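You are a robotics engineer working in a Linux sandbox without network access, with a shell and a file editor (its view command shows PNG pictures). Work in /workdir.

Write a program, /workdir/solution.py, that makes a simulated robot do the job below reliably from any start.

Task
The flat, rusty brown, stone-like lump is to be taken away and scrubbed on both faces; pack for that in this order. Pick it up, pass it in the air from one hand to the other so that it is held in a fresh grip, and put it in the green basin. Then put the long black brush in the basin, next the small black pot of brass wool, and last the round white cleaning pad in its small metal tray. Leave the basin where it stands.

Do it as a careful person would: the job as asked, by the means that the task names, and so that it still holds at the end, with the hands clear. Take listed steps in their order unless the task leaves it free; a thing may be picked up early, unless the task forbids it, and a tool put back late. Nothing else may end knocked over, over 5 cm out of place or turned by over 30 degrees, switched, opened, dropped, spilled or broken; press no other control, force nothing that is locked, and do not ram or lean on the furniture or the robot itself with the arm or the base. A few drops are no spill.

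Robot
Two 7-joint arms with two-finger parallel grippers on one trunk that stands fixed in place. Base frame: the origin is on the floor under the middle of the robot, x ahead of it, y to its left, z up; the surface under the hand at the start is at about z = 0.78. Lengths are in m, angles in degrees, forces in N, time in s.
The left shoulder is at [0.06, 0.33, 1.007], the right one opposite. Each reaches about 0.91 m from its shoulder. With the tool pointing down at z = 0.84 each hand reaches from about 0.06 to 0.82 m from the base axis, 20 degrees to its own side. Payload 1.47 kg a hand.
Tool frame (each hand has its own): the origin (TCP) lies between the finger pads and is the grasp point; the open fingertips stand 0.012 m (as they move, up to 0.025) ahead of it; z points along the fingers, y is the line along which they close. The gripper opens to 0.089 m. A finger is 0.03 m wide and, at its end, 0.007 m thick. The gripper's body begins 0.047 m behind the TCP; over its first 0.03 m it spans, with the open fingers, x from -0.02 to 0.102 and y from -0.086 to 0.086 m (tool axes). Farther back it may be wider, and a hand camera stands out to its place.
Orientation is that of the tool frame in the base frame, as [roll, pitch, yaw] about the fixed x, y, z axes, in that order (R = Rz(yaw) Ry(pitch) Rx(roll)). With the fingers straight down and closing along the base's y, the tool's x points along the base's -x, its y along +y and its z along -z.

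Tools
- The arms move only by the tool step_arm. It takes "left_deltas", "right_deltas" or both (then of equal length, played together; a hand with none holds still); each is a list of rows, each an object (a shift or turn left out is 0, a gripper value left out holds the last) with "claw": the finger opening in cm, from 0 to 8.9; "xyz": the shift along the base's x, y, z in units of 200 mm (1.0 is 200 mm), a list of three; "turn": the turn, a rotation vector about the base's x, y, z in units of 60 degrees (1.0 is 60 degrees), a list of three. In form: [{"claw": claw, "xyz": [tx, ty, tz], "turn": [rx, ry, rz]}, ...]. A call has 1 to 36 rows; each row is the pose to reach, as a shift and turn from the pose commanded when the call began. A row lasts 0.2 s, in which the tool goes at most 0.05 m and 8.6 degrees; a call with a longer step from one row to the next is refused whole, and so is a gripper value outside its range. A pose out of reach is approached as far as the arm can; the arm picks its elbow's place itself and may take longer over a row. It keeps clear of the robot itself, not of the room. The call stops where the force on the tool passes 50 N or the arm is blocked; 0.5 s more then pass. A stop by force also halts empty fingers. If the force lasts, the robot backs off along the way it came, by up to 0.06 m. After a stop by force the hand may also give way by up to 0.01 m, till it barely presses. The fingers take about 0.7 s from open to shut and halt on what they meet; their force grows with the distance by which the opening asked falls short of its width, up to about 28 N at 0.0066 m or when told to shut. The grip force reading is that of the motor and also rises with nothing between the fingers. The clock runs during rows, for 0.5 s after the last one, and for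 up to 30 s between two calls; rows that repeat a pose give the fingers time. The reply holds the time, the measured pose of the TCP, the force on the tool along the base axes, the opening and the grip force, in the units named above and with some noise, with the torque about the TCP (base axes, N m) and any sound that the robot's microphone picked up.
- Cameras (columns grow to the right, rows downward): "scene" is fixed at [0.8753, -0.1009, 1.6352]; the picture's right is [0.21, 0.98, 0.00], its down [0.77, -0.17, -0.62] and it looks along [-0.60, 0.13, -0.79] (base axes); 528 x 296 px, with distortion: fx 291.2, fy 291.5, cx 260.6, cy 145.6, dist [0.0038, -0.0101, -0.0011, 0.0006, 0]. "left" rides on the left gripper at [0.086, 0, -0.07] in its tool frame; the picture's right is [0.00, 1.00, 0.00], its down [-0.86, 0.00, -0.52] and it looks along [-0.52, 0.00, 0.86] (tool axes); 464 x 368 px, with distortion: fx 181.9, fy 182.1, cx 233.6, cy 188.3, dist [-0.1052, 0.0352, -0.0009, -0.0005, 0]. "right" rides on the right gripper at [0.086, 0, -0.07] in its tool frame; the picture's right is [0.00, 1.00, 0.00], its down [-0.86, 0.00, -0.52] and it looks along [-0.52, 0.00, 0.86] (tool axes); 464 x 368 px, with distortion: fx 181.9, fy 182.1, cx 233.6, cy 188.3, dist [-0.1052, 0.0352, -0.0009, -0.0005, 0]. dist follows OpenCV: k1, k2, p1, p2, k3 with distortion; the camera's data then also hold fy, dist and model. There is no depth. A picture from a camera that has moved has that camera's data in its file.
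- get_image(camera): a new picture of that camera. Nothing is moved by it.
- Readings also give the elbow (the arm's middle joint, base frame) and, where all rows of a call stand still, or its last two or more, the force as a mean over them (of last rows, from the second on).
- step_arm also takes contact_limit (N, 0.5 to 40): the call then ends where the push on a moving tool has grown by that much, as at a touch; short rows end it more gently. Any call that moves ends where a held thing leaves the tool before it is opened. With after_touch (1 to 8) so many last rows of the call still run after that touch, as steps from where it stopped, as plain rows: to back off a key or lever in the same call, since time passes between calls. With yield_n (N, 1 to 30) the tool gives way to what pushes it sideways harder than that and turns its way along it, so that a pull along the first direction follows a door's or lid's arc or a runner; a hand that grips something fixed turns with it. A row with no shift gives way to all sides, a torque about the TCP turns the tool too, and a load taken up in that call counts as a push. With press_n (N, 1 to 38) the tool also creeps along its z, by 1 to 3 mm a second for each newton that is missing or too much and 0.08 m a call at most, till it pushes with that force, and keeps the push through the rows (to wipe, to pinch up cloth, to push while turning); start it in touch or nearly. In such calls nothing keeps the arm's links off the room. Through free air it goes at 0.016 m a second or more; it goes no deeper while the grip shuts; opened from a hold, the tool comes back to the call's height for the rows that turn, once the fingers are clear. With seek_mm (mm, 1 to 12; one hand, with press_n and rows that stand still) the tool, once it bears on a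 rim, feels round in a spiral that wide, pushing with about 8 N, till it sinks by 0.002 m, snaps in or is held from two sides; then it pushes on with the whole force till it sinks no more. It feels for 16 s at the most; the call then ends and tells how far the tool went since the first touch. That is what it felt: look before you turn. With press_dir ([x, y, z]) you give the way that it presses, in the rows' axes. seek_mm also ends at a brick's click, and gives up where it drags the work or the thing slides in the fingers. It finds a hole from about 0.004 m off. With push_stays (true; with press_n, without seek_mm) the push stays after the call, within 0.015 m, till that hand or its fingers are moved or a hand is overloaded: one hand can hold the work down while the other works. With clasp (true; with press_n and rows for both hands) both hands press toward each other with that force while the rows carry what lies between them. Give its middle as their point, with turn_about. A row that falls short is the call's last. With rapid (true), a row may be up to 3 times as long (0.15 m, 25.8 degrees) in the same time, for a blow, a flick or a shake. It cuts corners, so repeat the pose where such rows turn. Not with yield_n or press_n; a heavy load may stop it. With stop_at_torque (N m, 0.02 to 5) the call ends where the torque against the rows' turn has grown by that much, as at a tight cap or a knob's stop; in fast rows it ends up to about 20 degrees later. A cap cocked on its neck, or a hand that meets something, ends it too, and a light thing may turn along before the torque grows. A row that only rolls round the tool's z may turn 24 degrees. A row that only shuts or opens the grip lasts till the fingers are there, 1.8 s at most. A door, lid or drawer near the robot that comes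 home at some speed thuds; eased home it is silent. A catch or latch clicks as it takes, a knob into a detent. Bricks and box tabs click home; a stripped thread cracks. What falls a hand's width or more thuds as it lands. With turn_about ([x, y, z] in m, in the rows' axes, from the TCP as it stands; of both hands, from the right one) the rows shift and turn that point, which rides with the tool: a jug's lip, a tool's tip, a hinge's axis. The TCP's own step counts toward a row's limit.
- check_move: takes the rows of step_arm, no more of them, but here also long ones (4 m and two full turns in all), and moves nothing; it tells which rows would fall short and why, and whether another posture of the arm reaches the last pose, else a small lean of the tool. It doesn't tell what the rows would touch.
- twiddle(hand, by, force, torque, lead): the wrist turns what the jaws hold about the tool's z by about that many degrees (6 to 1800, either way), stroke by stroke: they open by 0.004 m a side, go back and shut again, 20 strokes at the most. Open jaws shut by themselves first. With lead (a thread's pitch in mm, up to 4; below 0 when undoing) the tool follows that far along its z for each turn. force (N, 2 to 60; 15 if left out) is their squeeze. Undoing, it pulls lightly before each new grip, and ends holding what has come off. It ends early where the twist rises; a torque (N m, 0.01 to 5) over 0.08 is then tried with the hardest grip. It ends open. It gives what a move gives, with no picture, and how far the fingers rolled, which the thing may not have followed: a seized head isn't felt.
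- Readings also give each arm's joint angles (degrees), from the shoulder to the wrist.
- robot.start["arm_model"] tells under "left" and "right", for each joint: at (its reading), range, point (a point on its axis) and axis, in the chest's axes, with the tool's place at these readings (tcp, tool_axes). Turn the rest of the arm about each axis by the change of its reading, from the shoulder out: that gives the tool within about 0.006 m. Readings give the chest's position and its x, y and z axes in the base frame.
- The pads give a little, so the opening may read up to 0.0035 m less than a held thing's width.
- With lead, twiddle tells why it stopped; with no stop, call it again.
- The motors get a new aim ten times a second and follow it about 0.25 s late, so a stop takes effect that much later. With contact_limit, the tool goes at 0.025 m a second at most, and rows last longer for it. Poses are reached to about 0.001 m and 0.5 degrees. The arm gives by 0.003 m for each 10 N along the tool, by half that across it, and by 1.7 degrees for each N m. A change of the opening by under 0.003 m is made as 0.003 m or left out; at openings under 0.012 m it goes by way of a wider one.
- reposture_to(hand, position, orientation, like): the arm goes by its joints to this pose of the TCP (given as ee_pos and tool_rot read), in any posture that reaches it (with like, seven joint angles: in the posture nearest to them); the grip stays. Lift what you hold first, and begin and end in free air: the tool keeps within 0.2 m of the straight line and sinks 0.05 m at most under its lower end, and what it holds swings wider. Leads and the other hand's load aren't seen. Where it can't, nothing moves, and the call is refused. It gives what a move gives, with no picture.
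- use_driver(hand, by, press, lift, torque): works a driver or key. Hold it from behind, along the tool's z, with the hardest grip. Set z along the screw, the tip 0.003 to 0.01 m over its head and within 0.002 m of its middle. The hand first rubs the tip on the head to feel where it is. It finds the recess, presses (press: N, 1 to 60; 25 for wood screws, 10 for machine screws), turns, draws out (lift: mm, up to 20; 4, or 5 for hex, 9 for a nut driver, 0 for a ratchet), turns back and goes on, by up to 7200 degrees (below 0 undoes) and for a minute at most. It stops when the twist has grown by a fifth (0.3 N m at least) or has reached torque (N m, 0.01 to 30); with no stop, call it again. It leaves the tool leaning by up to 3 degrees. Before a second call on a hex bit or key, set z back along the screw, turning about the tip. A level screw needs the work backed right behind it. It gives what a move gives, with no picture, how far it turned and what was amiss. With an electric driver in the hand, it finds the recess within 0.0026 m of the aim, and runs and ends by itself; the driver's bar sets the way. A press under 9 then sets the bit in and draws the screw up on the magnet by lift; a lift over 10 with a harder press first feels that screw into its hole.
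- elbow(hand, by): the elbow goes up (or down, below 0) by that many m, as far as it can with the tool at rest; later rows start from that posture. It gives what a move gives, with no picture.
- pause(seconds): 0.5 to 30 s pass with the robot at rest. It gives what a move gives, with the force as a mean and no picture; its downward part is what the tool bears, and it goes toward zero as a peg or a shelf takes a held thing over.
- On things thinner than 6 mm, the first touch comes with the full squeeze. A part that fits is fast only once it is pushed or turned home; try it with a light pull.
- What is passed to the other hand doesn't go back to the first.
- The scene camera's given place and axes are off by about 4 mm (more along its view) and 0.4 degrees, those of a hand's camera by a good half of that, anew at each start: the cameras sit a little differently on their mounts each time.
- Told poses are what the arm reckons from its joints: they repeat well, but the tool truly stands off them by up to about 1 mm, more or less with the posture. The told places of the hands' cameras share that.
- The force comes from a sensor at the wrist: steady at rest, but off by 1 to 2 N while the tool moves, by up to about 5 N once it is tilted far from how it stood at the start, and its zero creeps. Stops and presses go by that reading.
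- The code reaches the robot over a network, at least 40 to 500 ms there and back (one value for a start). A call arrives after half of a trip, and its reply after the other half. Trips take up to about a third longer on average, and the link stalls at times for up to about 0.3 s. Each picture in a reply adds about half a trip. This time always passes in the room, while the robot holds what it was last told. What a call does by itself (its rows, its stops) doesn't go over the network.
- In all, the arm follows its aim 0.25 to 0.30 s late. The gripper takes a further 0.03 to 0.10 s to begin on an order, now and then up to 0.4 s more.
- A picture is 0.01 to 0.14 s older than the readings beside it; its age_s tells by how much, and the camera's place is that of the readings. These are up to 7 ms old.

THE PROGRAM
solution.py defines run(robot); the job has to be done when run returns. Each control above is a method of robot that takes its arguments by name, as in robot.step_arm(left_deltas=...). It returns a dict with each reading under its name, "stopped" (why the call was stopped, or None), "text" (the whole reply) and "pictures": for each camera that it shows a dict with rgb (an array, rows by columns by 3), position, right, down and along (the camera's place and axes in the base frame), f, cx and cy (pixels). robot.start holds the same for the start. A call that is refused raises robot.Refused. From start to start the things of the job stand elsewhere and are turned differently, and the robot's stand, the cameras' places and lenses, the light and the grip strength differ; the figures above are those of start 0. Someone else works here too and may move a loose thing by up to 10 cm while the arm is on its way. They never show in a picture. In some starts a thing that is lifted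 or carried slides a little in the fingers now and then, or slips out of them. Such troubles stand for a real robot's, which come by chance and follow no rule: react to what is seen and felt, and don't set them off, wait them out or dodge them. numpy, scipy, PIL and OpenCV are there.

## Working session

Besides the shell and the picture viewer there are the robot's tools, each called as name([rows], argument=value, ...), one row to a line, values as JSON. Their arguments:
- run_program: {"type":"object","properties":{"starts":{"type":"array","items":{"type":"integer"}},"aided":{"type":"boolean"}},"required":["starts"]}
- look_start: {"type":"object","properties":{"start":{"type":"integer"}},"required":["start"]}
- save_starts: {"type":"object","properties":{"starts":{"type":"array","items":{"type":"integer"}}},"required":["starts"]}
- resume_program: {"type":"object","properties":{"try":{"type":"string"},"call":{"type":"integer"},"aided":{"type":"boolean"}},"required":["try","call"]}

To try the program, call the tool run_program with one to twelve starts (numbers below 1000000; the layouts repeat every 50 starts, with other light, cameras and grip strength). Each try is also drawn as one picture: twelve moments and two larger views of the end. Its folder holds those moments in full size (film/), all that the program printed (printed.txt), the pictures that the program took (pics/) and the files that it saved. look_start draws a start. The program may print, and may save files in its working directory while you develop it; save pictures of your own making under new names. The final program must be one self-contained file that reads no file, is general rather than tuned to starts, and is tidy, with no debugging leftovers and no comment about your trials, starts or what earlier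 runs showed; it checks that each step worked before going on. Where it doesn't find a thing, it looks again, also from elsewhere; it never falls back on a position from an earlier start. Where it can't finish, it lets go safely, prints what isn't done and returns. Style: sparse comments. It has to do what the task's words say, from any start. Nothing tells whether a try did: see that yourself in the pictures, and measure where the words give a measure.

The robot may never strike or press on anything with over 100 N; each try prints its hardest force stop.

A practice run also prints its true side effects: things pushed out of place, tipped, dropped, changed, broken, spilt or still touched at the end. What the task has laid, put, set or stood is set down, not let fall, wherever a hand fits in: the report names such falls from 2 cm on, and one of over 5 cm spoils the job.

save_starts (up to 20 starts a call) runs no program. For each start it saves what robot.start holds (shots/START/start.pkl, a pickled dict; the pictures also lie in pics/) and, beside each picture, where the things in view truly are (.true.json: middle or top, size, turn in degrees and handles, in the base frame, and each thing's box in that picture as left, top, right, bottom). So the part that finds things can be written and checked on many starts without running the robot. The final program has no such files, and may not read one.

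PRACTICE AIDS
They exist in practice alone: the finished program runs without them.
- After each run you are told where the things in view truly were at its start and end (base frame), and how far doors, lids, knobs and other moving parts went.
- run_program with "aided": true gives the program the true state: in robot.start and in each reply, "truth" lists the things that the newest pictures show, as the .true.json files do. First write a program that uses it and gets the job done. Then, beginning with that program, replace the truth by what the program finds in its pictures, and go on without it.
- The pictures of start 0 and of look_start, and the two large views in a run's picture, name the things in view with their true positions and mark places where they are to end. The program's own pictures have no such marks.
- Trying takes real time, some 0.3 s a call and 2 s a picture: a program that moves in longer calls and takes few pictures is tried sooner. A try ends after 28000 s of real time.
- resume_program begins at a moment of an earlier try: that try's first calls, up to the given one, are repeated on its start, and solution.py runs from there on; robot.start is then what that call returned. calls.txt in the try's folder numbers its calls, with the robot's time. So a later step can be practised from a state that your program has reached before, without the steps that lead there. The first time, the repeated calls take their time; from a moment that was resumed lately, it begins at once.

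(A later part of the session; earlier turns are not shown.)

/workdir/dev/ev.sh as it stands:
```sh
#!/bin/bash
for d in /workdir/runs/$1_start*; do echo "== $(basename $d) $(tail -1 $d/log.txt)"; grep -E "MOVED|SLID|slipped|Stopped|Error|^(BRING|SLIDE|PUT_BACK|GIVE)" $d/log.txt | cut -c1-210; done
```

run_program(starts=[101,102,103,105,106,107,108,110,111,112,113,114], aided=true)

```text
start 101: the program ran to its end; ended at 266 s after 111 calls; force stops 0; side effects: none; picture: runs/019_start101/film.png
truly, at the start (base frame, m): rusty scrap iron lump middle [0.38, -0.234, 0.792], turned -173.0 degrees; basin top [0.34, 0.13, 0.784], turned 90.0 degrees; flux brush middle [0.62, -0.015, 0.789], turned 94.0 degrees; brass wool tip cleaner middle [0.54, 0.13, 0.795], turned 90.0 degrees; alcohol pad middle [0.649, 0.125, 0.787], turned -25.0 degrees; basin middle [0.34, 0.13, 0.833], turned 90.0 degrees; soldering iron middle [0.573, 0.23, 0.825], turned -180.0 degrees; soldering station middle [0.544, 0.38, 0.83], turned 90.0 degrees; soldering iron stand middle [0.58, 0.23, 0.807], turned 90.0 degrees; insulating tape middle [0.5, -0.165, 0.789], turned 90.0 degrees; lid middle [0.52, -0.07, 0.798], turned 90.0 degrees; solder reel middle [0.566, 0.028, 0.794], turned 70.0 degrees; rosin tin middle [0.52, -0.07, 0.79], turned 90.0 degrees; soldering station switch middle [0.611, 0.344, 0.814], turned to -12.0 degrees (shut -12.0, open 12.0)
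truly, at the end (base frame, m): rusty scrap iron lump middle [0.343, 0.074, 0.796], turned 33.0 degrees; basin top [0.34, 0.13, 0.784], turned 90.0 degrees; flux brush middle [0.29, 0.136, 0.793], turned 85.0 degrees; brass wool tip cleaner middle [0.343, 0.178, 0.799], turned 44.0 degrees; alcohol pad middle [0.414, 0.121, 0.791], turned -180.0 degrees; cross screwdriver middle [0.23, -0.45, 0.795], turned 90.0 degrees; soldering station plug middle [0.52, 0.653, 0.88], turned 0.0 degrees; soldering station middle [0.544, 0.38, 0.83], turned 90.0 degrees; soldering station cord middle [0.514, 0.56, 0.794]; anode cap middle [0.545, -0.445, 0.787], turned 90.0 degrees; temperature dial middle [0.618, 0.398, 0.813], turned to 0.0 degrees (shut 0.0, open 270.0); tube neck board middle [0.535, -0.281, 0.789], turned 90.0 degrees; soldering station switch middle [0.611, 0.344, 0.814], turned to -12.0 degrees (shut -12.0, open 12.0); basin middle [0.34, 0.13, 0.833], turned 90.0 degrees
truly, parts that move: soldering station switch turns from -12 (shut) to 12 (open) degrees: -12 at the start, -12 to -12 on the way, -12 at the end; temperature dial turns from 0 (shut) to 270 (open) degrees: 0 at the start, 0 to 0 on the way, 0 at the end; lighter lever slides from 0 (shut) to 3 (open) mm: -0 at the start, -0 to -0 on the way, -0 at the end
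All four things are in the basin.
cpu 11 s pics 24 calls 111

start 102: the program ran to its end; ended at 251 s after 110 calls; force stops 0; side effects: none; picture: runs/019_start102/film.png
truly, at the start (base frame, m): rusty scrap iron lump middle [0.29, -0.208, 0.792], turned 68.0 degrees; basin top [0.34, 0.13, 0.784], turned 90.0 degrees; flux brush middle [0.62, -0.015, 0.789], turned 94.0 degrees; brass wool tip cleaner middle [0.54, 0.13, 0.795], turned 90.0 degrees; alcohol pad middle [0.64, 0.127, 0.787], turned 41.0 degrees; basin middle [0.34, 0.13, 0.833], turned 90.0 degrees; lid middle [0.52, -0.07, 0.798], turned 90.0 degrees; insulating tape middle [0.5, -0.165, 0.789], turned 90.0 degrees; rosin tin middle [0.52, -0.07, 0.79], turned 90.0 degrees; soldering iron middle [0.573, 0.23, 0.825], turned -180.0 degrees; soldering station middle [0.544, 0.38, 0.83], turned 90.0 degrees; solder reel middle [0.566, 0.027, 0.794], turned 70.0 degrees; tube neck board middle [0.535, -0.281, 0.789], turned 90.0 degrees; soldering iron stand middle [0.58, 0.23, 0.807], turned 90.0 degrees
truly, at the end (base frame, m): rusty scrap iron lump middle [0.343, 0.082, 0.796], turned -141.0 degrees; basin top [0.34, 0.13, 0.784], turned 90.0 degrees; flux brush middle [0.288, 0.135, 0.793], turned 84.0 degrees; brass wool tip cleaner middle [0.338, 0.177, 0.799], turned 45.0 degrees; alcohol pad middle [0.409, 0.141, 0.791], turned -104.0 degrees; cross screwdriver middle [0.23, -0.45, 0.795], turned 90.0 degrees; soldering station plug middle [0.52, 0.653, 0.88], turned 0.0 degrees; soldering station middle [0.544, 0.38, 0.83], turned 90.0 degrees; soldering station cord middle [0.514, 0.56, 0.794]; anode cap middle [0.545, -0.445, 0.787], turned 90.0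 degrees; temperature dial middle [0.619, 0.398, 0.813], turned to 0.0 degrees (shut 0.0, open 270.0); tube neck board middle [0.535, -0.281, 0.789], turned 90.0 degrees; soldering station switch middle [0.611, 0.344, 0.814], turned to -12.0 degrees (shut -12.0, open 12.0); basin middle [0.34, 0.13, 0.833], turned 90.0 degrees
truly, parts that move: temperature dial turns from 0 (shut) to 270 (open) degrees: 0 at the start, 0 to 0 on the way, 0 at the end; soldering station switch turns from -12 (shut) to 12 (open) degrees: -12 at the start, -12 to -12 on the way, -12 at the end; lighter lever slides from 0 (shut) to 3 (open) mm: -0 at the start, -0 to -0 on the way, -0 at the end
All four things are in the basin.
cpu 10 s pics 24 calls 110

start 103: the program ran to its end; ended at 316 s after 133 calls; force stops 0; side effects: none; picture: runs/019_start103/film.png
truly, at the start (base frame, m): rusty scrap iron lump middle [0.295, -0.236, 0.792], turned 25.0 degrees; basin top [0.34, 0.13, 0.784], turned 90.0 degrees; flux brush middle [0.62, -0.015, 0.789], turned 94.0 degrees; brass wool tip cleaner middle [0.54, 0.13, 0.795], turned 90.0 degrees; alcohol pad middle [0.642, 0.141, 0.787], turned -15.0 degrees; basin middle [0.34, 0.13, 0.833], turned 90.0 degrees; lid middle [0.52, -0.07, 0.798], turned 90.0 degrees; insulating tape middle [0.5, -0.165, 0.789], turned 90.0 degrees; rosin tin middle [0.52, -0.07, 0.79], turned 90.0 degrees; soldering iron middle [0.573, 0.23, 0.825], turned -180.0 degrees
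truly, at the end (base frame, m): rusty scrap iron lump middle [0.345, 0.083, 0.796], turned -141.0 degrees; basin top [0.34, 0.13, 0.784], turned 90.0 degrees; flux brush middle [0.29, 0.136, 0.793], turned 85.0 degrees; brass wool tip cleaner middle [0.343, 0.179, 0.799], turned 52.0 degrees; alcohol pad middle [0.41, 0.134, 0.791], turned -150.0 degrees; cross screwdriver middle [0.23, -0.45, 0.795], turned 90.0 degrees; soldering station plug middle [0.52, 0.653, 0.88], turned 0.0 degrees; soldering station middle [0.544, 0.38, 0.83], turned 90.0 degrees; soldering station cord middle [0.514, 0.56, 0.794]; anode cap middle [0.545, -0.445, 0.787], turned 90.0 degrees; temperature dial middle [0.619, 0.398, 0.813], turned to 0.0 degrees (shut 0.0, open 270.0); tube neck board middle [0.535, -0.281, 0.789], turned 90.0 degrees; soldering station switch middle [0.611, 0.344, 0.814], turned to -12.0 degrees (shut -12.0, open 12.0); basin middle [0.34, 0.13, 0.833], turned 90.0 degrees
truly, parts that move: temperature dial turns from 0 (shut) to 270 (open) degrees: 0 at the start, 0 to 0 on the way, 0 at the end; soldering station switch turns from -12 (shut) to 12 (open) degrees: -12 at the start, -12 to -12 on the way, -12 at the end; lighter lever slides from 0 (shut) to 3 (open) mm: -0 at the start, -0 to -0 on the way, -0 at the end
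the rusty lump slipped from the right hand; fetching it again
All four things are in the basin.
cpu 13 s pics 30 calls 133

start 105: the program ran to its end; ended at 347 s after 129 calls; force stops 0; side effects: flux brush was dropped, not set down; flux brush was let fall 17 cm into its place; picture: runs/019_start105/film.png
truly, at the start (base frame, m): rusty scrap iron lump middle [0.337, -0.314, 0.792], turned 149.0 degrees; basin top [0.34, 0.13, 0.784], turned 90.0 degrees; flux brush middle [0.333, -0.141, 0.789], turned -171.0 degrees; brass wool tip cleaner middle [0.54, 0.13, 0.795], turned 90.0 degrees; alcohol pad middle [0.655, 0.133, 0.787], turned -164.0 degrees; basin middle [0.34, 0.13, 0.833], turned 90.0 degrees; insulating tape middle [0.5, -0.165, 0.789], turned 90.0 degrees; lid middle [0.52, -0.07, 0.798], turned 90.0 degrees; soldering iron middle [0.573, 0.23, 0.825], turned -180.0 degrees; tube neck board middle [0.535, -0.281, 0.789], turned 90.0 degrees; solder reel middle [0.566, 0.028, 0.794], turned 70.0 degrees; rosin tin middle [0.52, -0.07, 0.79], turned 90.0 degrees
truly, at the end (base frame, m): rusty scrap iron lump middle [0.341, 0.07, 0.796], turned 35.0 degrees; basin top [0.34, 0.13, 0.784], turned 90.0 degrees; flux brush middle [0.289, 0.135, 0.793], turned 84.0 degrees; brass wool tip cleaner middle [0.341, 0.176, 0.799], turned 84.0 degrees; alcohol pad middle [0.411, 0.14, 0.791], turned 40.0 degrees; cross screwdriver middle [0.23, -0.45, 0.795], turned 90.0 degrees; soldering station middle [0.544, 0.38, 0.83], turned 90.0 degrees; soldering station cord middle [0.514, 0.56, 0.794]; anode cap middle [0.545, -0.445, 0.787], turned 90.0 degrees; degaussing lead middle [0.599, -0.556, 0.8]; temperature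 dial middle [0.618, 0.398, 0.813], turned to 0.0 degrees (shut 0.0, open 270.0); tube screw middle [0.571, -0.682, 0.837], turned 99.0 degrees; tube neck board middle [0.535, -0.281, 0.789], turned 90.0 degrees; soldering station switch middle [0.611, 0.344, 0.814], turned to -12.0 degrees (shut -12.0, open 12.0); basin middle [0.34, 0.13, 0.833], turned 90.0 degrees
truly, parts that move: temperature dial turns from 0 (shut) to 270 (open) degrees: 0 at the start, 0 to 0 on the way, 0 at the end; soldering station switch turns from -12 (shut) to 12 (open) degrees: -12 at the start, -12 to -12 on the way, -12 at the end
the black brush slipped from the left hand; fetching it again
All four things are in the basin.
cpu 14 s pics 28 calls 129

start 106: the program ran to its end; ended at 242 s after 109 calls; force stops 0; side effects: none; picture: runs/019_start106/film.png
truly, at the start (base frame, m): rusty scrap iron lump middle [0.352, -0.345, 0.792], turned -56.0 degrees; basin top [0.34, 0.13, 0.784], turned 90.0 degrees; flux brush middle [0.62, -0.015, 0.789], turned 94.0 degrees; brass wool tip cleaner middle [0.54, 0.13, 0.795], turned 90.0 degrees; alcohol pad middle [0.625, 0.14, 0.787], turned 90.0 degrees; basin middle [0.34, 0.13, 0.833], turned 90.0 degrees; lid middle [0.52, -0.07, 0.798], turned 90.0 degrees; insulating tape middle [0.5, -0.165, 0.789], turned 90.0 degrees; tube neck board middle [0.535, -0.281, 0.789], turned 90.0 degrees; solder reel middle [0.566, 0.027, 0.794], turned 70.0 degrees; soldering iron middle [0.573, 0.23, 0.825], turned -180.0 degrees
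truly, at the end (base frame, m): rusty scrap iron lump middle [0.345, 0.085, 0.796], turned -140.0 degrees; basin top [0.34, 0.13, 0.784], turned 90.0 degrees; flux brush middle [0.287, 0.137, 0.793], turned 84.0 degrees; brass wool tip cleaner middle [0.342, 0.178, 0.799], turned 85.0 degrees; alcohol pad middle [0.41, 0.146, 0.791], turned -36.0 degrees; cross screwdriver middle [0.23, -0.45, 0.795], turned 90.0 degrees; soldering station plug middle [0.52, 0.653, 0.88], turned 0.0 degrees; soldering station middle [0.544, 0.38, 0.83], turned 90.0 degrees; soldering station cord middle [0.514, 0.56, 0.794]; anode cap middle [0.545, -0.445, 0.787], turned 90.0 degrees; degaussing lead middle [0.599, -0.556, 0.8]; tube screw middle [0.57, -0.682, 0.837], turned 99.0 degrees; temperature dial middle [0.619, 0.398, 0.813], turned to 0.0 degrees (shut 0.0, open 270.0); tube neck board middle [0.535, -0.281, 0.789], turned 90.0 degrees; soldering station switch middle [0.611, 0.344, 0.814], turned to -12.0 degrees (shut -12.0, open 12.0); basin middle [0.34, 0.13, 0.833], turned 90.0 degrees
truly, parts that move: temperature dial turns from 0 (shut) to 270 (open) degrees: 0 at the start, 0 to 0 on the way, 0 at the end; soldering station switch turns from -12 (shut) to 12 (open) degrees: -12 at the start, -12 to -12 on the way, -12 at the end; lighter lever slides from 0 (shut) to 3 (open) mm: -0 at the start, -0 to -0 on the way, -0 at the end
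All four things are in the basin.
cpu 11 s pics 24 calls 109

start 107: the program ran to its end; ended at 410 s after 157 calls; force stops 0; side effects: none; picture: runs/019_start107/film.png
truly, at the start (base frame, m): rusty scrap iron lump middle [0.287, -0.108, 0.792], turned -60.0 degrees; basin top [0.34, 0.18, 0.784], turned 90.0 degrees; flux brush middle [0.62, 0.035, 0.789], turned 94.0 degrees; brass wool tip cleaner middle [0.54, 0.18, 0.795], turned 90.0 degrees; alcohol pad middle [0.649, 0.163, 0.787], turned 93.0 degrees; basin middle [0.34, 0.18, 0.833], turned 90.0 degrees; insulating tape middle [0.5, -0.115, 0.789], turned 90.0 degrees; lid middle [0.52, -0.02, 0.798], turned 90.0 degrees; rosin tin middle [0.52, -0.02, 0.79], turned 90.0 degrees; tube neck board middle [0.535, -0.231, 0.789], turned 90.0 degrees
truly, at the end (base frame, m): rusty scrap iron lump middle [0.343, 0.125, 0.796], turned -145.0 degrees; basin top [0.34, 0.18, 0.784], turned 90.0 degrees; flux brush middle [0.293, 0.186, 0.793], turned 82.0 degrees; brass wool tip cleaner middle [0.345, 0.229, 0.799], turned 93.0 degrees; alcohol pad middle [0.395, 0.185, 0.791], turned 25.0 degrees; cross screwdriver middle [0.23, -0.4, 0.795], turned 90.0 degrees; soldering station middle [0.544, 0.43, 0.83], turned 90.0 degrees; soldering station plug middle [0.52, 0.703, 0.88], turned 0.0 degrees; soldering station cord middle [0.514, 0.61, 0.794]; anode cap middle [0.545, -0.395, 0.787], turned 90.0 degrees; basin middle [0.34, 0.18, 0.833], turned 90.0 degrees; temperature dial middle [0.619, 0.448, 0.813], turned to 0.0 degrees (shut 0.0, open 270.0); soldering station switch middle [0.611, 0.394, 0.814], turned to -12.0 degrees (shut -12.0, open 12.0); soldering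 iron middle [0.573, 0.28, 0.825], turned -180.0 degrees; tube neck board middle [0.535, -0.231, 0.789], turned 90.0 degrees
truly, parts that move: temperature dial turns from 0 (shut) to 270 (open) degrees: 0 at the start, 0 to 0 on the way, 0 at the end; soldering station switch turns from -12 (shut) to 12 (open) degrees: -12 at the start, -12 to -12 on the way, -12 at the end; lighter lever slides from 0 (shut) to 3 (open) mm: -0 at the start, -0 to -0 on the way, -0 at the end
the rusty lump slipped from the right hand; fetching it again
the black brush slipped from the left hand; fetching it again
All four things are in the basin.
cpu 15 s pics 34 calls 157

start 108: the program ran to its end; ended at 262 s after 110 calls; force stops 0; side effects: none; picture: runs/019_start108/film.png
truly, at the start (base frame, m): rusty scrap iron lump middle [0.316, -0.242, 0.792], turned -24.0 degrees; basin top [0.34, 0.18, 0.784], turned 90.0 degrees; flux brush middle [0.62, 0.035, 0.789], turned 94.0 degrees; brass wool tip cleaner middle [0.54, 0.18, 0.795], turned 90.0 degrees; alcohol pad middle [0.663, 0.184, 0.787], turned -69.0 degrees; basin middle [0.34, 0.18, 0.833], turned 90.0 degrees; insulating tape middle [0.5, -0.115, 0.789], turned 90.0 degrees; lid middle [0.52, -0.02, 0.798], turned 90.0 degrees; rosin tin middle [0.52, -0.02, 0.79], turned 90.0 degrees; tube neck board middle [0.535, -0.231, 0.789], turned 90.0 degrees; solder reel middle [0.566, 0.077, 0.794], turned 70.0 degrees; soldering iron middle [0.573, 0.28, 0.825], turned -180.0 degrees
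truly, at the end (base frame, m): rusty scrap iron lump middle [0.345, 0.134, 0.796], turned -142.0 degrees; basin top [0.34, 0.18, 0.784], turned 90.0 degrees; flux brush middle [0.292, 0.186, 0.793], turned 82.0 degrees; brass wool tip cleaner middle [0.346, 0.23, 0.799], turned 62.0 degrees; alcohol pad middle [0.412, 0.194, 0.791], turned 131.0 degrees; cross screwdriver middle [0.23, -0.4, 0.795], turned 90.0 degrees; soldering station middle [0.544, 0.43, 0.83], turned 90.0 degrees; soldering station plug middle [0.52, 0.703, 0.88], turned 0.0 degrees; soldering station cord middle [0.514, 0.61, 0.794]; anode cap middle [0.545, -0.395, 0.787], turned 90.0 degrees; basin middle [0.34, 0.18, 0.833], turned 90.0 degrees; temperature dial middle [0.619, 0.448, 0.813], turned to 0.0 degrees (shut 0.0, open 270.0); soldering station switch middle [0.611, 0.394, 0.814], turned to -12.0 degrees (shut -12.0, open 12.0); soldering iron middle [0.573, 0.28, 0.825], turned -180.0 degrees; tube neck board middle [0.535, -0.231, 0.789], turned 90.0 degrees
truly, parts that move: temperature dial turns from 0 (shut) to 270 (open) degrees: 0 at the start, 0 to 0 on the way, 0 at the end; soldering station switch turns from -12 (shut) to 12 (open) degrees: -12 at the start, -12 to -12 on the way, -12 at the end; lighter lever slides from 0 (shut) to 3 (open) mm: -0 at the start, -0 to -0 on the way, -0 at the end
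All four things are in the basin.
cpu 11 s pics 24 calls 110

start 110: the program ran to its end; ended at 296 s after 120 calls; force stops 0; side effects: none; picture: runs/019_start110/film.png
truly, at the start (base frame, m): rusty scrap iron lump middle [0.374, -0.066, 0.792], turned -87.0 degrees; basin top [0.34, 0.18, 0.784], turned 90.0 degrees; flux brush middle [0.62, 0.035, 0.789], turned 94.0 degrees; brass wool tip cleaner middle [0.54, 0.18, 0.795], turned 90.0 degrees; alcohol pad middle [0.625, 0.19, 0.787], turned 90.0 degrees; basin middle [0.34, 0.18, 0.833], turned 90.0 degrees; lid middle [0.52, -0.02, 0.798], turned 90.0 degrees; soldering iron middle [0.573, 0.28, 0.825], turned -180.0 degrees; insulating tape middle [0.5, -0.115, 0.789], turned 90.0 degrees; soldering station middle [0.544, 0.43, 0.83], turned 90.0 degrees; rosin tin middle [0.52, -0.02, 0.79], turned 90.0 degrees; soldering iron stand middle [0.58, 0.28, 0.807], turned 90.0 degrees; solder reel middle [0.566, 0.077, 0.794], turned 70.0 degrees; tube neck board middle [0.535, -0.231, 0.789], turned 90.0 degrees; soldering station switch middle [0.611, 0.394, 0.814], turned to -12.0 degrees (shut -12.0, open 12.0); thick cable offcut middle [0.678, -0.092, 0.784]
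truly, at the end (base frame, m): rusty scrap iron lump middle [0.341, 0.137, 0.796], turned -137.0 degrees; basin top [0.335, 0.185, 0.784], turned 93.0 degrees; flux brush middle [0.286, 0.189, 0.793], turned 85.0 degrees; brass wool tip cleaner middle [0.346, 0.229, 0.799], turned 75.0 degrees; alcohol pad middle [0.41, 0.192, 0.791], turned -38.0 degrees; cross screwdriver middle [0.23, -0.4, 0.795], turned 90.0 degrees; soldering station middle [0.544, 0.43, 0.83], turned 90.0 degrees; soldering station plug middle [0.52, 0.703, 0.88], turned 0.0 degrees; soldering station cord middle [0.514, 0.61, 0.794]; anode cap middle [0.545, -0.395, 0.787], turned 90.0 degrees; basin middle [0.335, 0.185, 0.833], turned 93.0 degrees; temperature dial middle [0.619, 0.448, 0.813], turned to 0.0 degrees (shut 0.0, open 270.0); soldering station switch middle [0.611, 0.394, 0.814], turned to -12.0 degrees (shut -12.0, open 12.0); soldering iron middle [0.573, 0.28, 0.825], turned -180.0 degrees; tube neck board middle [0.535, -0.231, 0.789], turned 90.0 degrees
truly, parts that move: soldering station switch turns from -12 (shut) to 12 (open) degrees: -12 at the start, -12 to -12 on the way, -12 at the end; temperature dial turns from 0 (shut) to 270 (open) degrees: 0 at the start, 0 to 0 on the way, 0 at the end; lighter lever slides from 0 (shut) to 3 (open) mm: -0 at the start, -0 to -0 on the way, -0 at the end
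All four things are in the basin.
cpu 11 s pics 27 calls 120

start 111: the program ran to its end; ended at 258 s after 111 calls; force stops 0; side effects: none; picture: runs/019_start111/film.png
truly, at the start (base frame, m): rusty scrap iron lump middle [0.428, -0.343, 0.792], turned 67.0 degrees; basin top [0.34, 0.13, 0.784], turned 90.0 degrees; flux brush middle [0.62, -0.015, 0.789], turned 94.0 degrees; brass wool tip cleaner middle [0.54, 0.13, 0.795], turned 90.0 degrees; alcohol pad middle [0.832, 0.157, 0.787], turned -54.0 degrees; basin middle [0.34, 0.13, 0.833], turned 90.0 degrees; soldering iron middle [0.573, 0.23, 0.825], turned -180.0 degrees; soldering station middle [0.544, 0.38, 0.83], turned 90.0 degrees; soldering iron stand middle [0.58, 0.23, 0.807], turned 90.0 degrees; soldering station switch middle [0.611, 0.344, 0.814], turned to -12.0 degrees (shut -12.0, open 12.0); insulating tape middle [0.5, -0.165, 0.789], turned 90.0 degrees; lid middle [0.52, -0.07, 0.798], turned 90.0 degrees; temperature dial middle [0.618, 0.398, 0.813], turned to 0.0 degrees (shut 0.0, open 270.0); solder reel middle [0.566, 0.028, 0.794], turned 70.0 degrees; rosin tin middle [0.52, -0.07, 0.79], turned 90.0 degrees; tube neck board middle [0.535, -0.281, 0.789], turned 90.0 degrees
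truly, at the end (base frame, m): rusty scrap iron lump middle [0.34, 0.082, 0.796], turned 34.0 degrees; basin top [0.34, 0.13, 0.784], turned 90.0 degrees; flux brush middle [0.291, 0.136, 0.793], turned -106.0 degrees; brass wool tip cleaner middle [0.353, 0.181, 0.799], turned 33.0 degrees; alcohol pad middle [0.405, 0.142, 0.791], turned -49.0 degrees; cross screwdriver middle [0.23, -0.45, 0.795], turned 90.0 degrees; soldering station plug middle [0.52, 0.653, 0.88], turned 0.0 degrees; soldering station middle [0.544, 0.38, 0.83], turned 90.0 degrees; soldering station cord middle [0.514, 0.56, 0.794]; anode cap middle [0.545, -0.445, 0.787], turned 90.0 degrees; degaussing lead middle [0.599, -0.556, 0.8]; temperature dial middle [0.618, 0.398, 0.813], turned to 0.0 degrees (shut 0.0, open 270.0); tube neck board middle [0.535, -0.281, 0.789], turned 90.0 degrees; soldering station switch middle [0.611, 0.344, 0.814], turned to -12.0 degrees (shut -12.0, open 12.0); basin middle [0.34, 0.13, 0.833], turned 90.0 degrees
truly, parts that move: soldering station switch turns from -12 (shut) to 12 (open) degrees: -12 at the start, -12 to -12 on the way, -12 at the end; temperature dial turns from 0 (shut) to 270 (open) degrees: 0 at the start, 0 to 0 on the way, 0 at the end; lighter lever slides from 0 (shut) to 3 (open) mm: -0 at the start, -0 to -0 on the way, -0 at the end
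All four things are in the basin.
cpu 11 s pics 24 calls 111

start 112: the program ran to its end; ended at 287 s after 110 calls; force stops 0; side effects: none; picture: runs/019_start112/film.png
truly, at the start (base frame, m): rusty scrap iron lump middle [0.359, -0.138, 0.792], turned 159.0 degrees; basin top [0.34, 0.18, 0.784], turned 90.0 degrees; flux brush middle [0.62, 0.035, 0.789], turned 94.0 degrees; brass wool tip cleaner middle [0.54, 0.18, 0.795], turned 90.0 degrees; alcohol pad middle [0.625, 0.19, 0.787], turned 90.0 degrees; basin middle [0.34, 0.18, 0.833], turned 90.0 degrees; soldering iron middle [0.573, 0.28, 0.825], turned -180.0 degrees; solder reel middle [0.566, 0.077, 0.794], turned 70.0 degrees; soldering iron stand middle [0.58, 0.28, 0.807], turned 90.0 degrees; soldering station middle [0.544, 0.43, 0.83], turned 90.0 degrees; lid middle [0.52, -0.02, 0.798], turned 90.0 degrees; insulating tape middle [0.5, -0.115, 0.789], turned 90.0 degrees; rosin tin middle [0.52, -0.02, 0.79], turned 90.0 degrees
truly, at the end (base frame, m): rusty scrap iron lump middle [0.342, 0.13, 0.796], turned 36.0 degrees; basin top [0.34, 0.18, 0.784], turned 90.0 degrees; flux brush middle [0.288, 0.18, 0.793], turned -98.0 degrees; brass wool tip cleaner middle [0.345, 0.228, 0.799], turned 43.0 degrees; alcohol pad middle [0.409, 0.189, 0.791], turned -38.0 degrees; cross screwdriver middle [0.23, -0.4, 0.795], turned 90.0 degrees; soldering station middle [0.544, 0.43, 0.83], turned 90.0 degrees; soldering station plug middle [0.52, 0.703, 0.88], turned 0.0 degrees; soldering station cord middle [0.514, 0.61, 0.794]; anode cap middle [0.545, -0.395, 0.787], turned 90.0 degrees; tube screw middle [0.57, -0.632, 0.837], turned 99.0 degrees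; basin middle [0.34, 0.18, 0.833], turned 90.0 degrees; degaussing lead middle [0.599, -0.506, 0.8]; temperature dial middle [0.619, 0.448, 0.813], turned to 0.0 degrees (shut 0.0, open 270.0); soldering station switch middle [0.611, 0.394, 0.814], turned to -12.0 degrees (shut -12.0, open 12.0); soldering iron middle [0.573, 0.28, 0.825], turned -180.0 degrees
truly, parts that move: temperature dial turns from 0 (shut) to 270 (open) degrees: 0 at the start, 0 to 0 on the way, 0 at the end; soldering station switch turns from -12 (shut) to 12 (open) degrees: -12 at the start, -12 to -12 on the way, -12 at the end; lighter lever slides from 0 (shut) to 3 (open) mm: -0 at the start, -0 to -0 on the way, -0 at the end
All four things are in the basin.
cpu 11 s pics 24 calls 110

start 113: the program ran to its end; ended at 309 s after 112 calls; force stops 0; side effects: none; picture: runs/019_start113/film.png
truly, at the start (base frame, m): rusty scrap iron lump middle [0.394, -0.311, 0.792], turned -145.0 degrees; basin top [0.34, 0.13, 0.784], turned 90.0 degrees; flux brush middle [0.657, -0.11, 0.789], turned -174.0 degrees; brass wool tip cleaner middle [0.54, 0.13, 0.795], turned 90.0 degrees; alcohol pad middle [0.636, 0.128, 0.787], turned 9.0 degrees; insulating tape middle [0.5, -0.165, 0.789], turned 90.0 degrees; lid middle [0.52, -0.07, 0.798], turned 90.0 degrees; basin middle [0.34, 0.13, 0.833], turned 90.0 degrees; tube neck board middle [0.535, -0.281, 0.789], turned 90.0 degrees; solder reel middle [0.566, 0.028, 0.794], turned 70.0 degrees; soldering iron middle [0.573, 0.23, 0.825], turned -180.0 degrees
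truly, at the end (base frame, m): rusty scrap iron lump middle [0.34, 0.079, 0.796], turned 33.0 degrees; basin top [0.34, 0.13, 0.784], turned 90.0 degrees; flux brush middle [0.281, 0.128, 0.793], turned -91.0 degrees; brass wool tip cleaner middle [0.343, 0.18, 0.799], turned -25.0 degrees; alcohol pad middle [0.41, 0.127, 0.791], turned -117.0 degrees; cross screwdriver middle [0.23, -0.45, 0.795], turned 90.0 degrees; soldering station middle [0.544, 0.38, 0.83], turned 90.0 degrees; soldering station cord middle [0.514, 0.56, 0.794]; anode cap middle [0.545, -0.445, 0.787], turned 90.0 degrees; degaussing lead middle [0.599, -0.556, 0.8]; tube neck board middle [0.535, -0.281, 0.789], turned 90.0 degrees; basin middle [0.34, 0.13, 0.833], turned 90.0 degrees
truly, parts that move: soldering station switch turns from -12 (shut) to 12 (open) degrees: -12 at the start, -12 to -12 on the way, -12 at the end; temperature dial turns from 0 (shut) to 270 (open) degrees: 0 at the start, 0 to 0 on the way, 0 at the end; lighter lever slides from 0 (shut) to 3 (open) mm: -0 at the start, -0 to -0 on the way, -0 at the end
All four things are in the basin.
cpu 11 s pics 24 calls 112

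start 114: the program ran to its end; ended at 266 s after 121 calls; force stops 0; side effects: none; picture: runs/019_start114/film.png
truly, at the start (base frame, m): rusty scrap iron lump middle [0.295, -0.17, 0.792], turned -28.0 degrees; basin top [0.34, 0.13, 0.784], turned 90.0 degrees; flux brush middle [0.62, -0.015, 0.789], turned 94.0 degrees; brass wool tip cleaner middle [0.54, 0.13, 0.795], turned 90.0 degrees; alcohol pad middle [0.624, 0.123, 0.787], turned 24.0 degrees; insulating tape middle [0.5, -0.165, 0.789], turned 90.0 degrees; lid middle [0.52, -0.07, 0.798], turned 90.0 degrees; rosin tin middle [0.52, -0.07, 0.79], turned 90.0 degrees; basin middle [0.34, 0.13, 0.833], turned 90.0 degrees; tube neck board middle [0.535, -0.281, 0.789], turned 90.0 degrees; solder reel middle [0.566, 0.027, 0.794], turned 70.0 degrees; soldering station middle [0.544, 0.38, 0.83], turned 90.0 degrees; soldering iron middle [0.573, 0.23, 0.825], turned -180.0 degrees; thick cable offcut middle [0.678, -0.142, 0.784]
truly, at the end (base frame, m): rusty scrap iron lump middle [0.342, 0.081, 0.796], turned -142.0 degrees; basin top [0.34, 0.13, 0.784], turned 90.0 degrees; flux brush middle [0.289, 0.136, 0.793], turned 85.0 degrees; brass wool tip cleaner middle [0.341, 0.179, 0.799], turned 83.0 degrees; alcohol pad middle [0.41, 0.146, 0.791], turned -132.0 degrees; cross screwdriver middle [0.23, -0.45, 0.795], turned 90.0 degrees; soldering station plug middle [0.52, 0.653, 0.88], turned 0.0 degrees; soldering station middle [0.544, 0.38, 0.83], turned 90.0 degrees; soldering station cord middle [0.514, 0.56, 0.794]; anode cap middle [0.545, -0.445, 0.787], turned 90.0 degrees; temperature dial middle [0.619, 0.398, 0.813], turned to 0.0 degrees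 (shut 0.0, open 270.0); tube neck board middle [0.535, -0.281, 0.789], turned 90.0 degrees; soldering station switch middle [0.611, 0.344, 0.814], turned to -12.0 degrees (shut -12.0, open 12.0); basin middle [0.34, 0.13, 0.833], turned 90.0 degrees
truly, parts that move: temperature dial turns from 0 (shut) to 270 (open) degrees: 0 at the start, 0 to 0 on the way, 0 at the end; soldering station switch turns from -12 (shut) to 12 (open) degrees: -12 at the start, -12 to -12 on the way, -12 at the end; lighter lever slides from 0 (shut) to 3 (open) mm: -0 at the start, -0 to -0 on the way, -0 at the end
All four things are in the basin.
cpu 12 s pics 28 calls 121
```

```bash
/workdir/dev/ev.sh 019
```

```text
== 019_start101 cpu 11 s pics 24 calls 111
  SLID call 35 t 82-85 left rusty lump [-0.0, 0.0, 14.0] -> [1.0, -0.0, 21.0] tilt 14 -> 42 z 0.966 w 0.0234 
== 019_start102 cpu 10 s pics 24 calls 110
== 019_start103 cpu 13 s pics 30 calls 133
  MOVED call 11 rusty scrap iron lump [0.295, -0.236, 0.792] -> [0.297, -0.295, 0.792] d 0.059 yaw 25.0 -> 29.0 tilt 0
  MOVED call 17 neck board wire [0.698, -0.356, 0.832] -> [0.698, -0.367, 0.834] d 0.011 yaw None -> None tilt None
the rusty lump slipped from the right hand; fetching it again
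  MOVED call 32 neck board wire [0.698, -0.364, 0.834] -> [0.698, -0.356, 0.832] d 0.008 yaw None -> None tilt None
== 019_start105 cpu 14 s pics 28 calls 129
  SLID call 62 t 165-172 left black brush [-2.0, -0.0, 19.0] -> [9.0, 32.0, 217.0] tilt 2 -> 53 z 0.802 w 0.0 stopped in row 25 (left hand): the held thing left the tool; the commanded pose is now the
the black brush slipped from the left hand; fetching it again
== 019_start106 cpu 11 s pics 24 calls 109
  MOVED call 11 neck board wire [0.698, -0.367, 0.834] -> [0.698, -0.356, 0.832] d 0.011 yaw None -> None tilt None
  MOVED call 18 neck board wire [0.698, -0.356, 0.832] -> [0.698, -0.367, 0.834] d 0.011 yaw None -> None tilt None
== 019_start107 cpu 15 s pics 34 calls 157
the rusty lump slipped from the right hand; fetching it again
  SLID call 49 t 119-123 left rusty lump [-2.0, -0.0, 12.0] -> [-2.0, 0.0, 18.0] tilt 15 -> 41 z 0.968 w 0.0237 
  SLID call 73 t 181-186 left black brush [-1.0, 0.0, 17.0] -> [-1.0, 0.0, 21.0] tilt 0 -> 4 z 0.999 w 0.012 
the black brush slipped from the left hand; fetching it again
  MOVED call 107 brass wool tip cleaner [0.54, 0.18, 0.795] -> [0.552, 0.153, 0.795] d 0.030 yaw 90.0 -> 89.0 tilt 0
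== 019_start108 cpu 11 s pics 24 calls 110
  MOVED call 9 neck board wire [0.698, -0.314, 0.834] -> [0.698, -0.306, 0.832] d 0.008 yaw None -> None tilt None
  SLID call 100 t 226-231 left cleaning pad [-3.0, -0.0, 16.0] -> [-3.0, 0.0, 12.0] tilt 0 -> 0 z 0.965 w 0.0544 
== 019_start110 cpu 11 s pics 27 calls 120
  MOVED call 72 brass wool tip cleaner [0.54, 0.18, 0.795] -> [0.511, 0.131, 0.795] d 0.057 yaw 90.0 -> 91.0 tilt 0
  MOVED call 88 rusty scrap iron lump [0.343, 0.131, 0.796] -> [0.341, 0.137, 0.796] d 0.006 yaw -140.0 -> -137.0 tilt 0
  MOVED call 88 flux brush [0.292, 0.187, 0.793] -> [0.286, 0.189, 0.793] d 0.006 yaw 82.0 -> 85.0 tilt 0
  MOVED call 88 basin [0.34, 0.18, 0.833] -> [0.335, 0.185, 0.833] d 0.007 yaw 90.0 -> 93.0 tilt 0
== 019_start111 cpu 11 s pics 24 calls 111
  MOVED call 11 neck board wire [0.699, -0.356, 0.832] -> [0.698, -0.367, 0.834] d 0.011 yaw None -> None tilt None
  MOVED call 18 neck board wire [0.698, -0.367, 0.834] -> [0.699, -0.356, 0.832] d 0.011 yaw None -> None tilt None
== 019_start112 cpu 11 s pics 24 calls 110
== 019_start113 cpu 11 s pics 24 calls 112
  MOVED call 19 neck board wire [0.698, -0.367, 0.834] -> [0.698, -0.36, 0.834] d 0.007 yaw None -> None tilt None
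  MOVED call 55 insulation offcut [0.81, -0.14, 0.783] -> [0.734, -0.276, 0.781] d 0.156 yaw 68.0 -> 53.0 tilt 15
  MOVED call 59 insulation offcut [0.734, -0.276, 0.781] -> [0.81, -0.14, 0.783] d 0.156 yaw 53.0 -> 68.0 tilt 45
== 019_start114 cpu 12 s pics 28 calls 121
  MOVED call 11 rusty scrap iron lump [0.295, -0.17, 0.792] -> [0.345, -0.238, 0.792] d 0.084 yaw -28.0 -> -23.0 tilt 0
```

```bash
cd /workdir; cat > dev/seg.sh <<'E'
#!/bin/bash
# seg.sh RUN FROMCALL TOCALL
awk -v a=$2 -v b=$3 '{ if (match($0,/^  \[[0-9]+ /)) c=substr($0,4,RLENGTH-4)+0; if (c>=a && c<=b) print }' /workdir/runs/$1/log.txt | sed -E 's/ q \[[^]]*\]//; s/\.0([],])/\1/g; s/ err \[[^]]*\] [0-9.]+//' | cut -c1-${4:-190}
E
chmod +x dev/seg.sh; echo 105; dev/seg.sh 019_start105 56 75; echo 107; dev/seg.sh 019_start107 68 92;  echo 107 lump; dev/seg.sh 019_start107 12 22; echo 103; dev/seg.sh 019_start103 20 32; echo 110; dev/seg.sh 019_start110 70 92
```

```text
105
  [57 157s] l [0.335, -0.143, 0.836] [0, 0, 8]  w 0.0284 F [0, -0.2, 0] IN [-1, -1, 47] tilt 0 yaw -180 
  [58 160s] l [0.335, -0.143, 0.806] [0, 0, 8] T w 0.0284 F [-0.1, -0.4, -0.1] IN [-2, -2, 17] tilt 0 yaw -179 
  squeeze left 0.012 27.9 [0, -0.2, 0.4] True
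  [61 165s] l [0.335, -0.143, 0.935] [0, -0, 8]  w 0.012 F [0.1, -0.2, -0.2] IN [-2, -0, 19] tilt 2 yaw 180 
PUT_IN_BASIN black brush
  place [0.288, 0.132, 0.81] [-0, -0, -96] rel [-0.052, 0.004] room 0.01
  SLID call 62 t 165-172 left black brush [-2, -0, 19] -> [9, 32, 217] tilt 2 -> 53 z 0.802 w 0.0 stopped in row 25 (left hand): the held thing left the tool; the commanded pose is now the
the black brush slipped from the left hand; fetching it again
PICK black brush
  [64 178s] l [0.297, 0.177, 1.023] [18, -12, -33]  w 0.0888 F [-0.3, -0.1, -0.2]  
  pic 13 left survey call 65
  find black brush pic 13 score 0.89 [0.309, 0.131] ang 158 flip False ERR [-0.8, -0.2] yaw -0.4 tilt 0
  grip ('left', [0.298, 0.135, 0.81], [0, -0, -22], 'cost 0.19')
  [66 183s] l [0.298, 0.135, 0.935] [0, -0, -22]  w 0.0888 F [0, 0, -0.2]  
  pic 14 left look_closely call 67
  find black brush pic 14 score 0.74 [0.31, 0.13] ang 159 flip False ERR [0.3, -1] yaw 0.8 tilt 0
  grip ('left', [0.299, 0.134, 0.81], [0, -0, -21], 'cost 0.20')
CLOSE_ON black brush
  [69 187s] l [0.299, 0.134, 0.935] [0, -0, -21]  w 0.0284 F [-0.2, -0.2, -0.1]  
  [70 193s] l [0.299, 0.134, 0.85] [0, -0, -21] T w 0.0284 F [-0.1, 0, 0] IN [12, -1, 57] tilt 0 yaw 179 
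  pic 15 left close_on call 71
  find black brush pic 15 score 0.86 [0.311, 0.13] ang 159 flip False ERR [1.1, -0.6] yaw 0.9 tilt 0
  [72 196s] l [0.3, 0.135, 0.84] [0, -0, -21]  w 0.0284 F [-0.3, -0.2, -0.2] IN [11, -0, 47] tilt 0 yaw 179 
  [73 199s] l [0.3, 0.135, 0.81] [0, -0, -21] T w 0.0284 F [-0.2, 0.1, -0.2] IN [11, -0, 16] tilt 0 yaw 179 
  squeeze left 0.012 28.4 [0, 0.2, -0.1] True
107
  [68 172s] l [0.62, 0.034, 0.836] [0, -0, -86]  w 0.0275 F [0.5, 0.2, 0.2] IN [-1, 0, 47] tilt 0 yaw 180 
  [69 175s] l [0.62, 0.034, 0.806] [0, -0, -86] T w 0.0275 F [0.4, 0.4, 0.3] IN [-1, 0, 17] tilt 0 yaw 179 
  squeeze left 0.012 27.9 [0.4, 0.4, 0.3] True
  [72 181s] l [0.62, 0.034, 0.935] [0, -0, -85]  w 0.012 F [0.6, 0.2, -0.2] IN [-1, 0, 17] tilt 0 yaw -180 
PUT_IN_BASIN black brush
  place [0.292, 0.184, 0.81] [-0, -0, -98] rel [-0.048, 0.004] room 0.01
  SLID call 73 t 181-186 left black brush [-1, 0, 17] -> [-1, 0, 21] tilt 0 -> 4 z 0.999 w 0.012 
  [73 186s] l [0.343, 0.2, 1.02] [-0, -0, -98]  w 0.012 F [0.6, 0.4, -0.1] IN [-1, 0, 21] tilt 4 yaw -180 
  pic 15 left study_basin call 74
  basin [0.34, 0.18] [0, 0] taken cm2 52.64
  place [0.292, 0.184, 0.81] [-0, -0, -98] rel [-0.048, 0.004] room 0.011
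  [75 190s] l [0.292, 0.184, 0.935] [-0, -0, -98]  w 0.012 F [0.5, 0.4, -0.2] IN [-2, 0, 21] tilt 4 yaw -180 
  [76 195s] l [0.292, 0.184, 0.855] [-0, -0, -98] T w 0.012 F [0.6, 0.4, 0] IN [-2, 1, 20] tilt 4 yaw -179 
the black brush slipped from the left hand; fetching it again
  [78 201s] l [0.293, 0.184, 0.935] [-0, -0, -98]  w 0.0 F [0.7, 0.2, 0.2]  
PICK black brush
  [80 208s] l [0.248, 0.212, 1.023] [19, -12, -32]  w 0.0888 F [0.7, 0.5, 0.5]  
  pic 16 left survey call 81
  find black brush pic 16 score 1.00 [0.289, 0.185] ang 82 flip False ERR [1, -0.1] yaw 0.3 tilt 0
  grip ('left', [0.289, 0.185, 0.81], [-0, -0, -98], 'cost 0.07')
  [82 214s] l [0.289, 0.185, 0.935] [-0, -0, -98]  w 0.0888 F [0.5, 0.4, 0.3]  
  pic 17 left look_closely call 83
  find black brush pic 17 score 0.98 [0.289, 0.183] ang 83 flip False ERR [0.6, -1.6] yaw 0.9 tilt 0
  grip ('left', [0.289, 0.183, 0.81], [-0, -0, -97], 'cost 0.08')
CLOSE_ON black brush
  [85 218s] l [0.289, 0.183, 0.935] [-0, -0, -97]  w 0.0275 F [0.5, 0.3, 0.3]  
  [86 224s] l [0.289, 0.183, 0.85] [-0, -0, -97] T w 0.0275 F [0.8, 0.2, 0.5] IN [-2, 1, 57] tilt 0 yaw 179 
  pic 18 left close_on call 87
  find black brush pic 18 score 0.97 [0.288, 0.183] ang 83 flip False ERR [-0.3, -1.9] yaw 1.2 tilt 0
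  [88 227s] l [0.288, 0.183, 0.84] [-0, -0, -97]  w 0.0275 F [0.7, 0.3, 0.4] IN [-2, -1, 47] tilt 0 yaw 179 
  [89 230s] l [0.288, 0.183, 0.81] [-0, -0, -97] T w 0.0275 F [0.5, 0.3, 0.2] IN [-2, 1, 17] tilt 0 yaw 179 
  squeeze left 0.012 27.9 [0.5, 0.3, 0.1] True
  [92 235s] l [0.288, 0.182, 0.935] [-0, 0, -97]  w 0.012 F [0.5, 0.5, -0.1] IN [-2, 0, 17] tilt 0 yaw -180 
PUT_IN_BASIN black brush
  place [0.293, 0.183, 0.81] [-0, 0, -98] rel [-0.048, 0.004] room 0.011
107 lump
  [13 34s] r [0.295, -0.11, 0.829] [0, -0, -11]  w 0.0888 F [0.1, 0, -0.3] IN [-8, 0, 37] tilt 0 yaw -49 
  [14 37s] r [0.295, -0.11, 0.799] [0, -0, -11] T w 0.0888 F [-0.1, 0, 0.2] IN [-8, -1, 7] tilt 0 yaw -49 
  [15 39s] r [0.294, -0.114, 0.799] [-0, 0, -11]  w 0.0888 F [-0.4, 1.1, 0.2] IN [-8, -4, 7] tilt 0 yaw -49 
  squeeze right 0.0813 28.0 [-2, 4.3, 4.6] True
the rusty lump slipped from the right hand; fetching it again
  [19 46s] r [0.294, -0.114, 0.935] [0, -0, -11]  w 0.0 F [-0.2, -0.3, 0.2]  
PICK rusty lump
  [21 52s] r [0.254, -0.151, 1.023] [16, 15, 43]  w 0.0888 F [-0.6, 0.1, 0.7]  
  pic 5 right survey call 22
  find rusty lump pic 5 score 0.92 [0.287, -0.111] ang 304 flip False ERR [2.7, 1] yaw -0.1 tilt 0
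  grip ('right', [0.289, -0.113, 0.799], [0, -0, -7], 'cost 0.06')
103
  [21 48s] r [0.299, -0.29, 0.829] [0, 0, 79]  w 0.0888 F [0, 0.1, 0.2] IN [-5, -1, 38] tilt 0 yaw -50 
  [22 50s] r [0.299, -0.29, 0.799] [0, 0, 79] T w 0.0888 F [-0.1, -0.1, -0.2] IN [-6, -1, 6] tilt 0 yaw -50 
  [23 52s] r [0.303, -0.29, 0.798] [-0, 0, 79]  w 0.0888 F [0, -0.2, 0.1] IN [-6, -4, 6] tilt 0 yaw -50 
  squeeze right 0.0807 27.5 [-1, 0.1, 0] True
the rusty lump slipped from the right hand; fetching it again
  [27 59s] r [0.302, -0.29, 0.935] [-0, 0, 79]  w 0.0 F [0.1, -0.2, -0.1]  
PICK rusty lump
  [29 65s] r [0.249, -0.299, 1.023] [22, 4, 9]  w 0.0888 F [0.2, 0, -0.1]  
  pic 8 right survey call 30
  find rusty lump pic 8 score 0.93 [0.3, -0.294] ang 392 flip False ERR [0.1, 1.5] yaw 0.8 tilt 0
  grip ('right', [0.302, -0.291, 0.799], [0, 0, 81], 'cost 0.08')
  [31 71s] r [0.302, -0.291, 0.935] [0, 0, 81]  w 0.0888 F [-0.2, 0.3, -0.3]  
  MOVED call 32 neck board wire [0.698, -0.364, 0.834] -> [0.698, -0.356, 0.832] d 0.008 yaw None -> None tilt None
  pic 9 right look_closely call 32
  find rusty lump pic 9 score 0.96 [0.299, -0.293] ang 391 flip False ERR [-0.7, 2] yaw 0.5 tilt 0
  grip ('right', [0.301, -0.29, 0.799], [0, 0, 81], 'cost 0.08')
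CLOSE_ON rusty lump
110
  [71 168s] l [0.542, 0.181, 0.935] [0, 0, 10]  w 0.0861 F [-0.1, 0.1, 0]  
  MOVED call 72 brass wool tip cleaner [0.54, 0.18, 0.795] -> [0.511, 0.131, 0.795] d 0.057 yaw 90.0 -> 91.0 tilt 0
  [72 173s] l [0.542, 0.181, 0.852] [0, 0, 10] T w 0.0861 F [0, 0, 0.1] IN [-39, 43, 58] tilt 0 yaw 81 
  pic 16 left close_on call 73
  find pot of brass wool pic 16 score 0.94 [0.509, 0.133] ang 0 flip False ERR [-1.5, 1.5] yaw -91.0 tilt 0
  grip ('right', [0.542, 0.181, 0.812], [0, 0, 20], 'cost 1.26')
  [74 176s] l [0.542, 0.181, 0.935] [-0, -0, 10]  w 0.0861 F [-0.2, 0, -0.1]  
  [75 179s] l [0.32, 0.47, 1.1] [0, 0, 28]  w 0.0861 F [0, -0.2, 0]  
  [76 184s] r [0.524, 0.162, 0.935] [0, 0, 20]  w 0.0888 F [-0.4, -0.3, 0]  
  pic 17 right look_closely call 77
  find pot of brass wool pic 17 score 0.98 [0.511, 0.132] ang 0 flip False ERR [0.5, 0.5] yaw -91.0 tilt 0
  grip ('right', [0.511, 0.132, 0.814], [-8, 3, -20], 'cost 1.67')
  [78 188s] r [0.525, 0.127, 0.935] [-8, 3, -20]  w 0.0888 F [-0.3, 0, -0.4]  
  pic 18 right look_closely call 79
  find pot of brass wool pic 18 score 0.95 [0.512, 0.13] ang 0 flip False ERR [1.5, -1.5] yaw -91.0 tilt 0
  grip ('right', [0.512, 0.13, 0.814], [-8, 1, -10], 'cost 1.09')
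CLOSE_ON pot of brass wool
  [81 192s] r [0.526, 0.127, 0.935] [-8, 1, -10]  w 0.0861 F [-0.2, 0, -0.4]  
  [82 197s] r [0.512, 0.13, 0.854] [-8, 1, -10] T w 0.0861 F [-0.3, 0.1, -0.3] IN [7, -1, 59] tilt 0 yaw 101 
  pic 19 right close_on call 83
  find pot of brass wool pic 19 score 0.87 [0.512, 0.13] ang 0 flip False ERR [1.5, -1.5] yaw -91.0 tilt 0
  [84 200s] r [0.512, 0.13, 0.844] [-8, 1, -10]  w 0.0861 F [-0.2, 0, 0] IN [5, -1, 49] tilt 0 yaw 101 
  [85 203s] r [0.512, 0.13, 0.814] [-8, 1, -10] T w 0.0861 F [-0.4, -0.1, -0.2] IN [1, -2, 19] tilt 0 yaw 101 
  squeeze right 0.0664 27.7 [-0.4, -0.2, -0.3] True
  MOVED call 88 rusty scrap iron lump [0.343, 0.131, 0.796] -> [0.341, 0.137, 0.796] d 0.006 yaw -140.0 -> -137.0 tilt 0
  MOVED call 88 flux brush [0.292, 0.187, 0.793] -> [0.286, 0.189, 0.793] d 0.006 yaw 82.0 -> 85.0 tilt 0
  MOVED call 88 basin [0.34, 0.18, 0.833] -> [0.335, 0.185, 0.833] d 0.007 yaw 90.0 -> 93.0 tilt 0
  [88 208s] r [0.512, 0.129, 0.935] [-8, 2, -10]  w 0.066 F [-0.2, -0.1, -2.2] IN [5, -1, 18] tilt 22 yaw 103 
PUT_IN_BASIN pot of brass wool
  place [0.348, 0.226, 0.818] [-7, 4, -29] rel [0.008, 0.048] room 0.012
  [89 212s] r [0.322, 0.188, 1.02] [-7, 4, -29]  w 0.066 F [-0.3, -0.2, -2] IN [6, -1, 17] tilt 22 yaw 103 
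  pic 20 right study_basin call 90
  basin [0.334, 0.184] [-1, -1] taken cm2 64.12
  place [0.342, 0.232, 0.818] [-7, 4, -28] rel [0.008, 0.048] room 0.012
  [91 216s] r [0.342, 0.232, 0.935] [-7, 4, -28]  w 0.066 F [-0.4, -0.1, -1.7] IN [6, -0, 18] tilt 22 yaw 103 
  [92 220s] r [0.342, 0.232, 0.863] [-7, 4, -28] T w 0.066 F [-0.4, -0.1, -1.7] IN [6, -1, 17] tilt 22 yaw 103 
```

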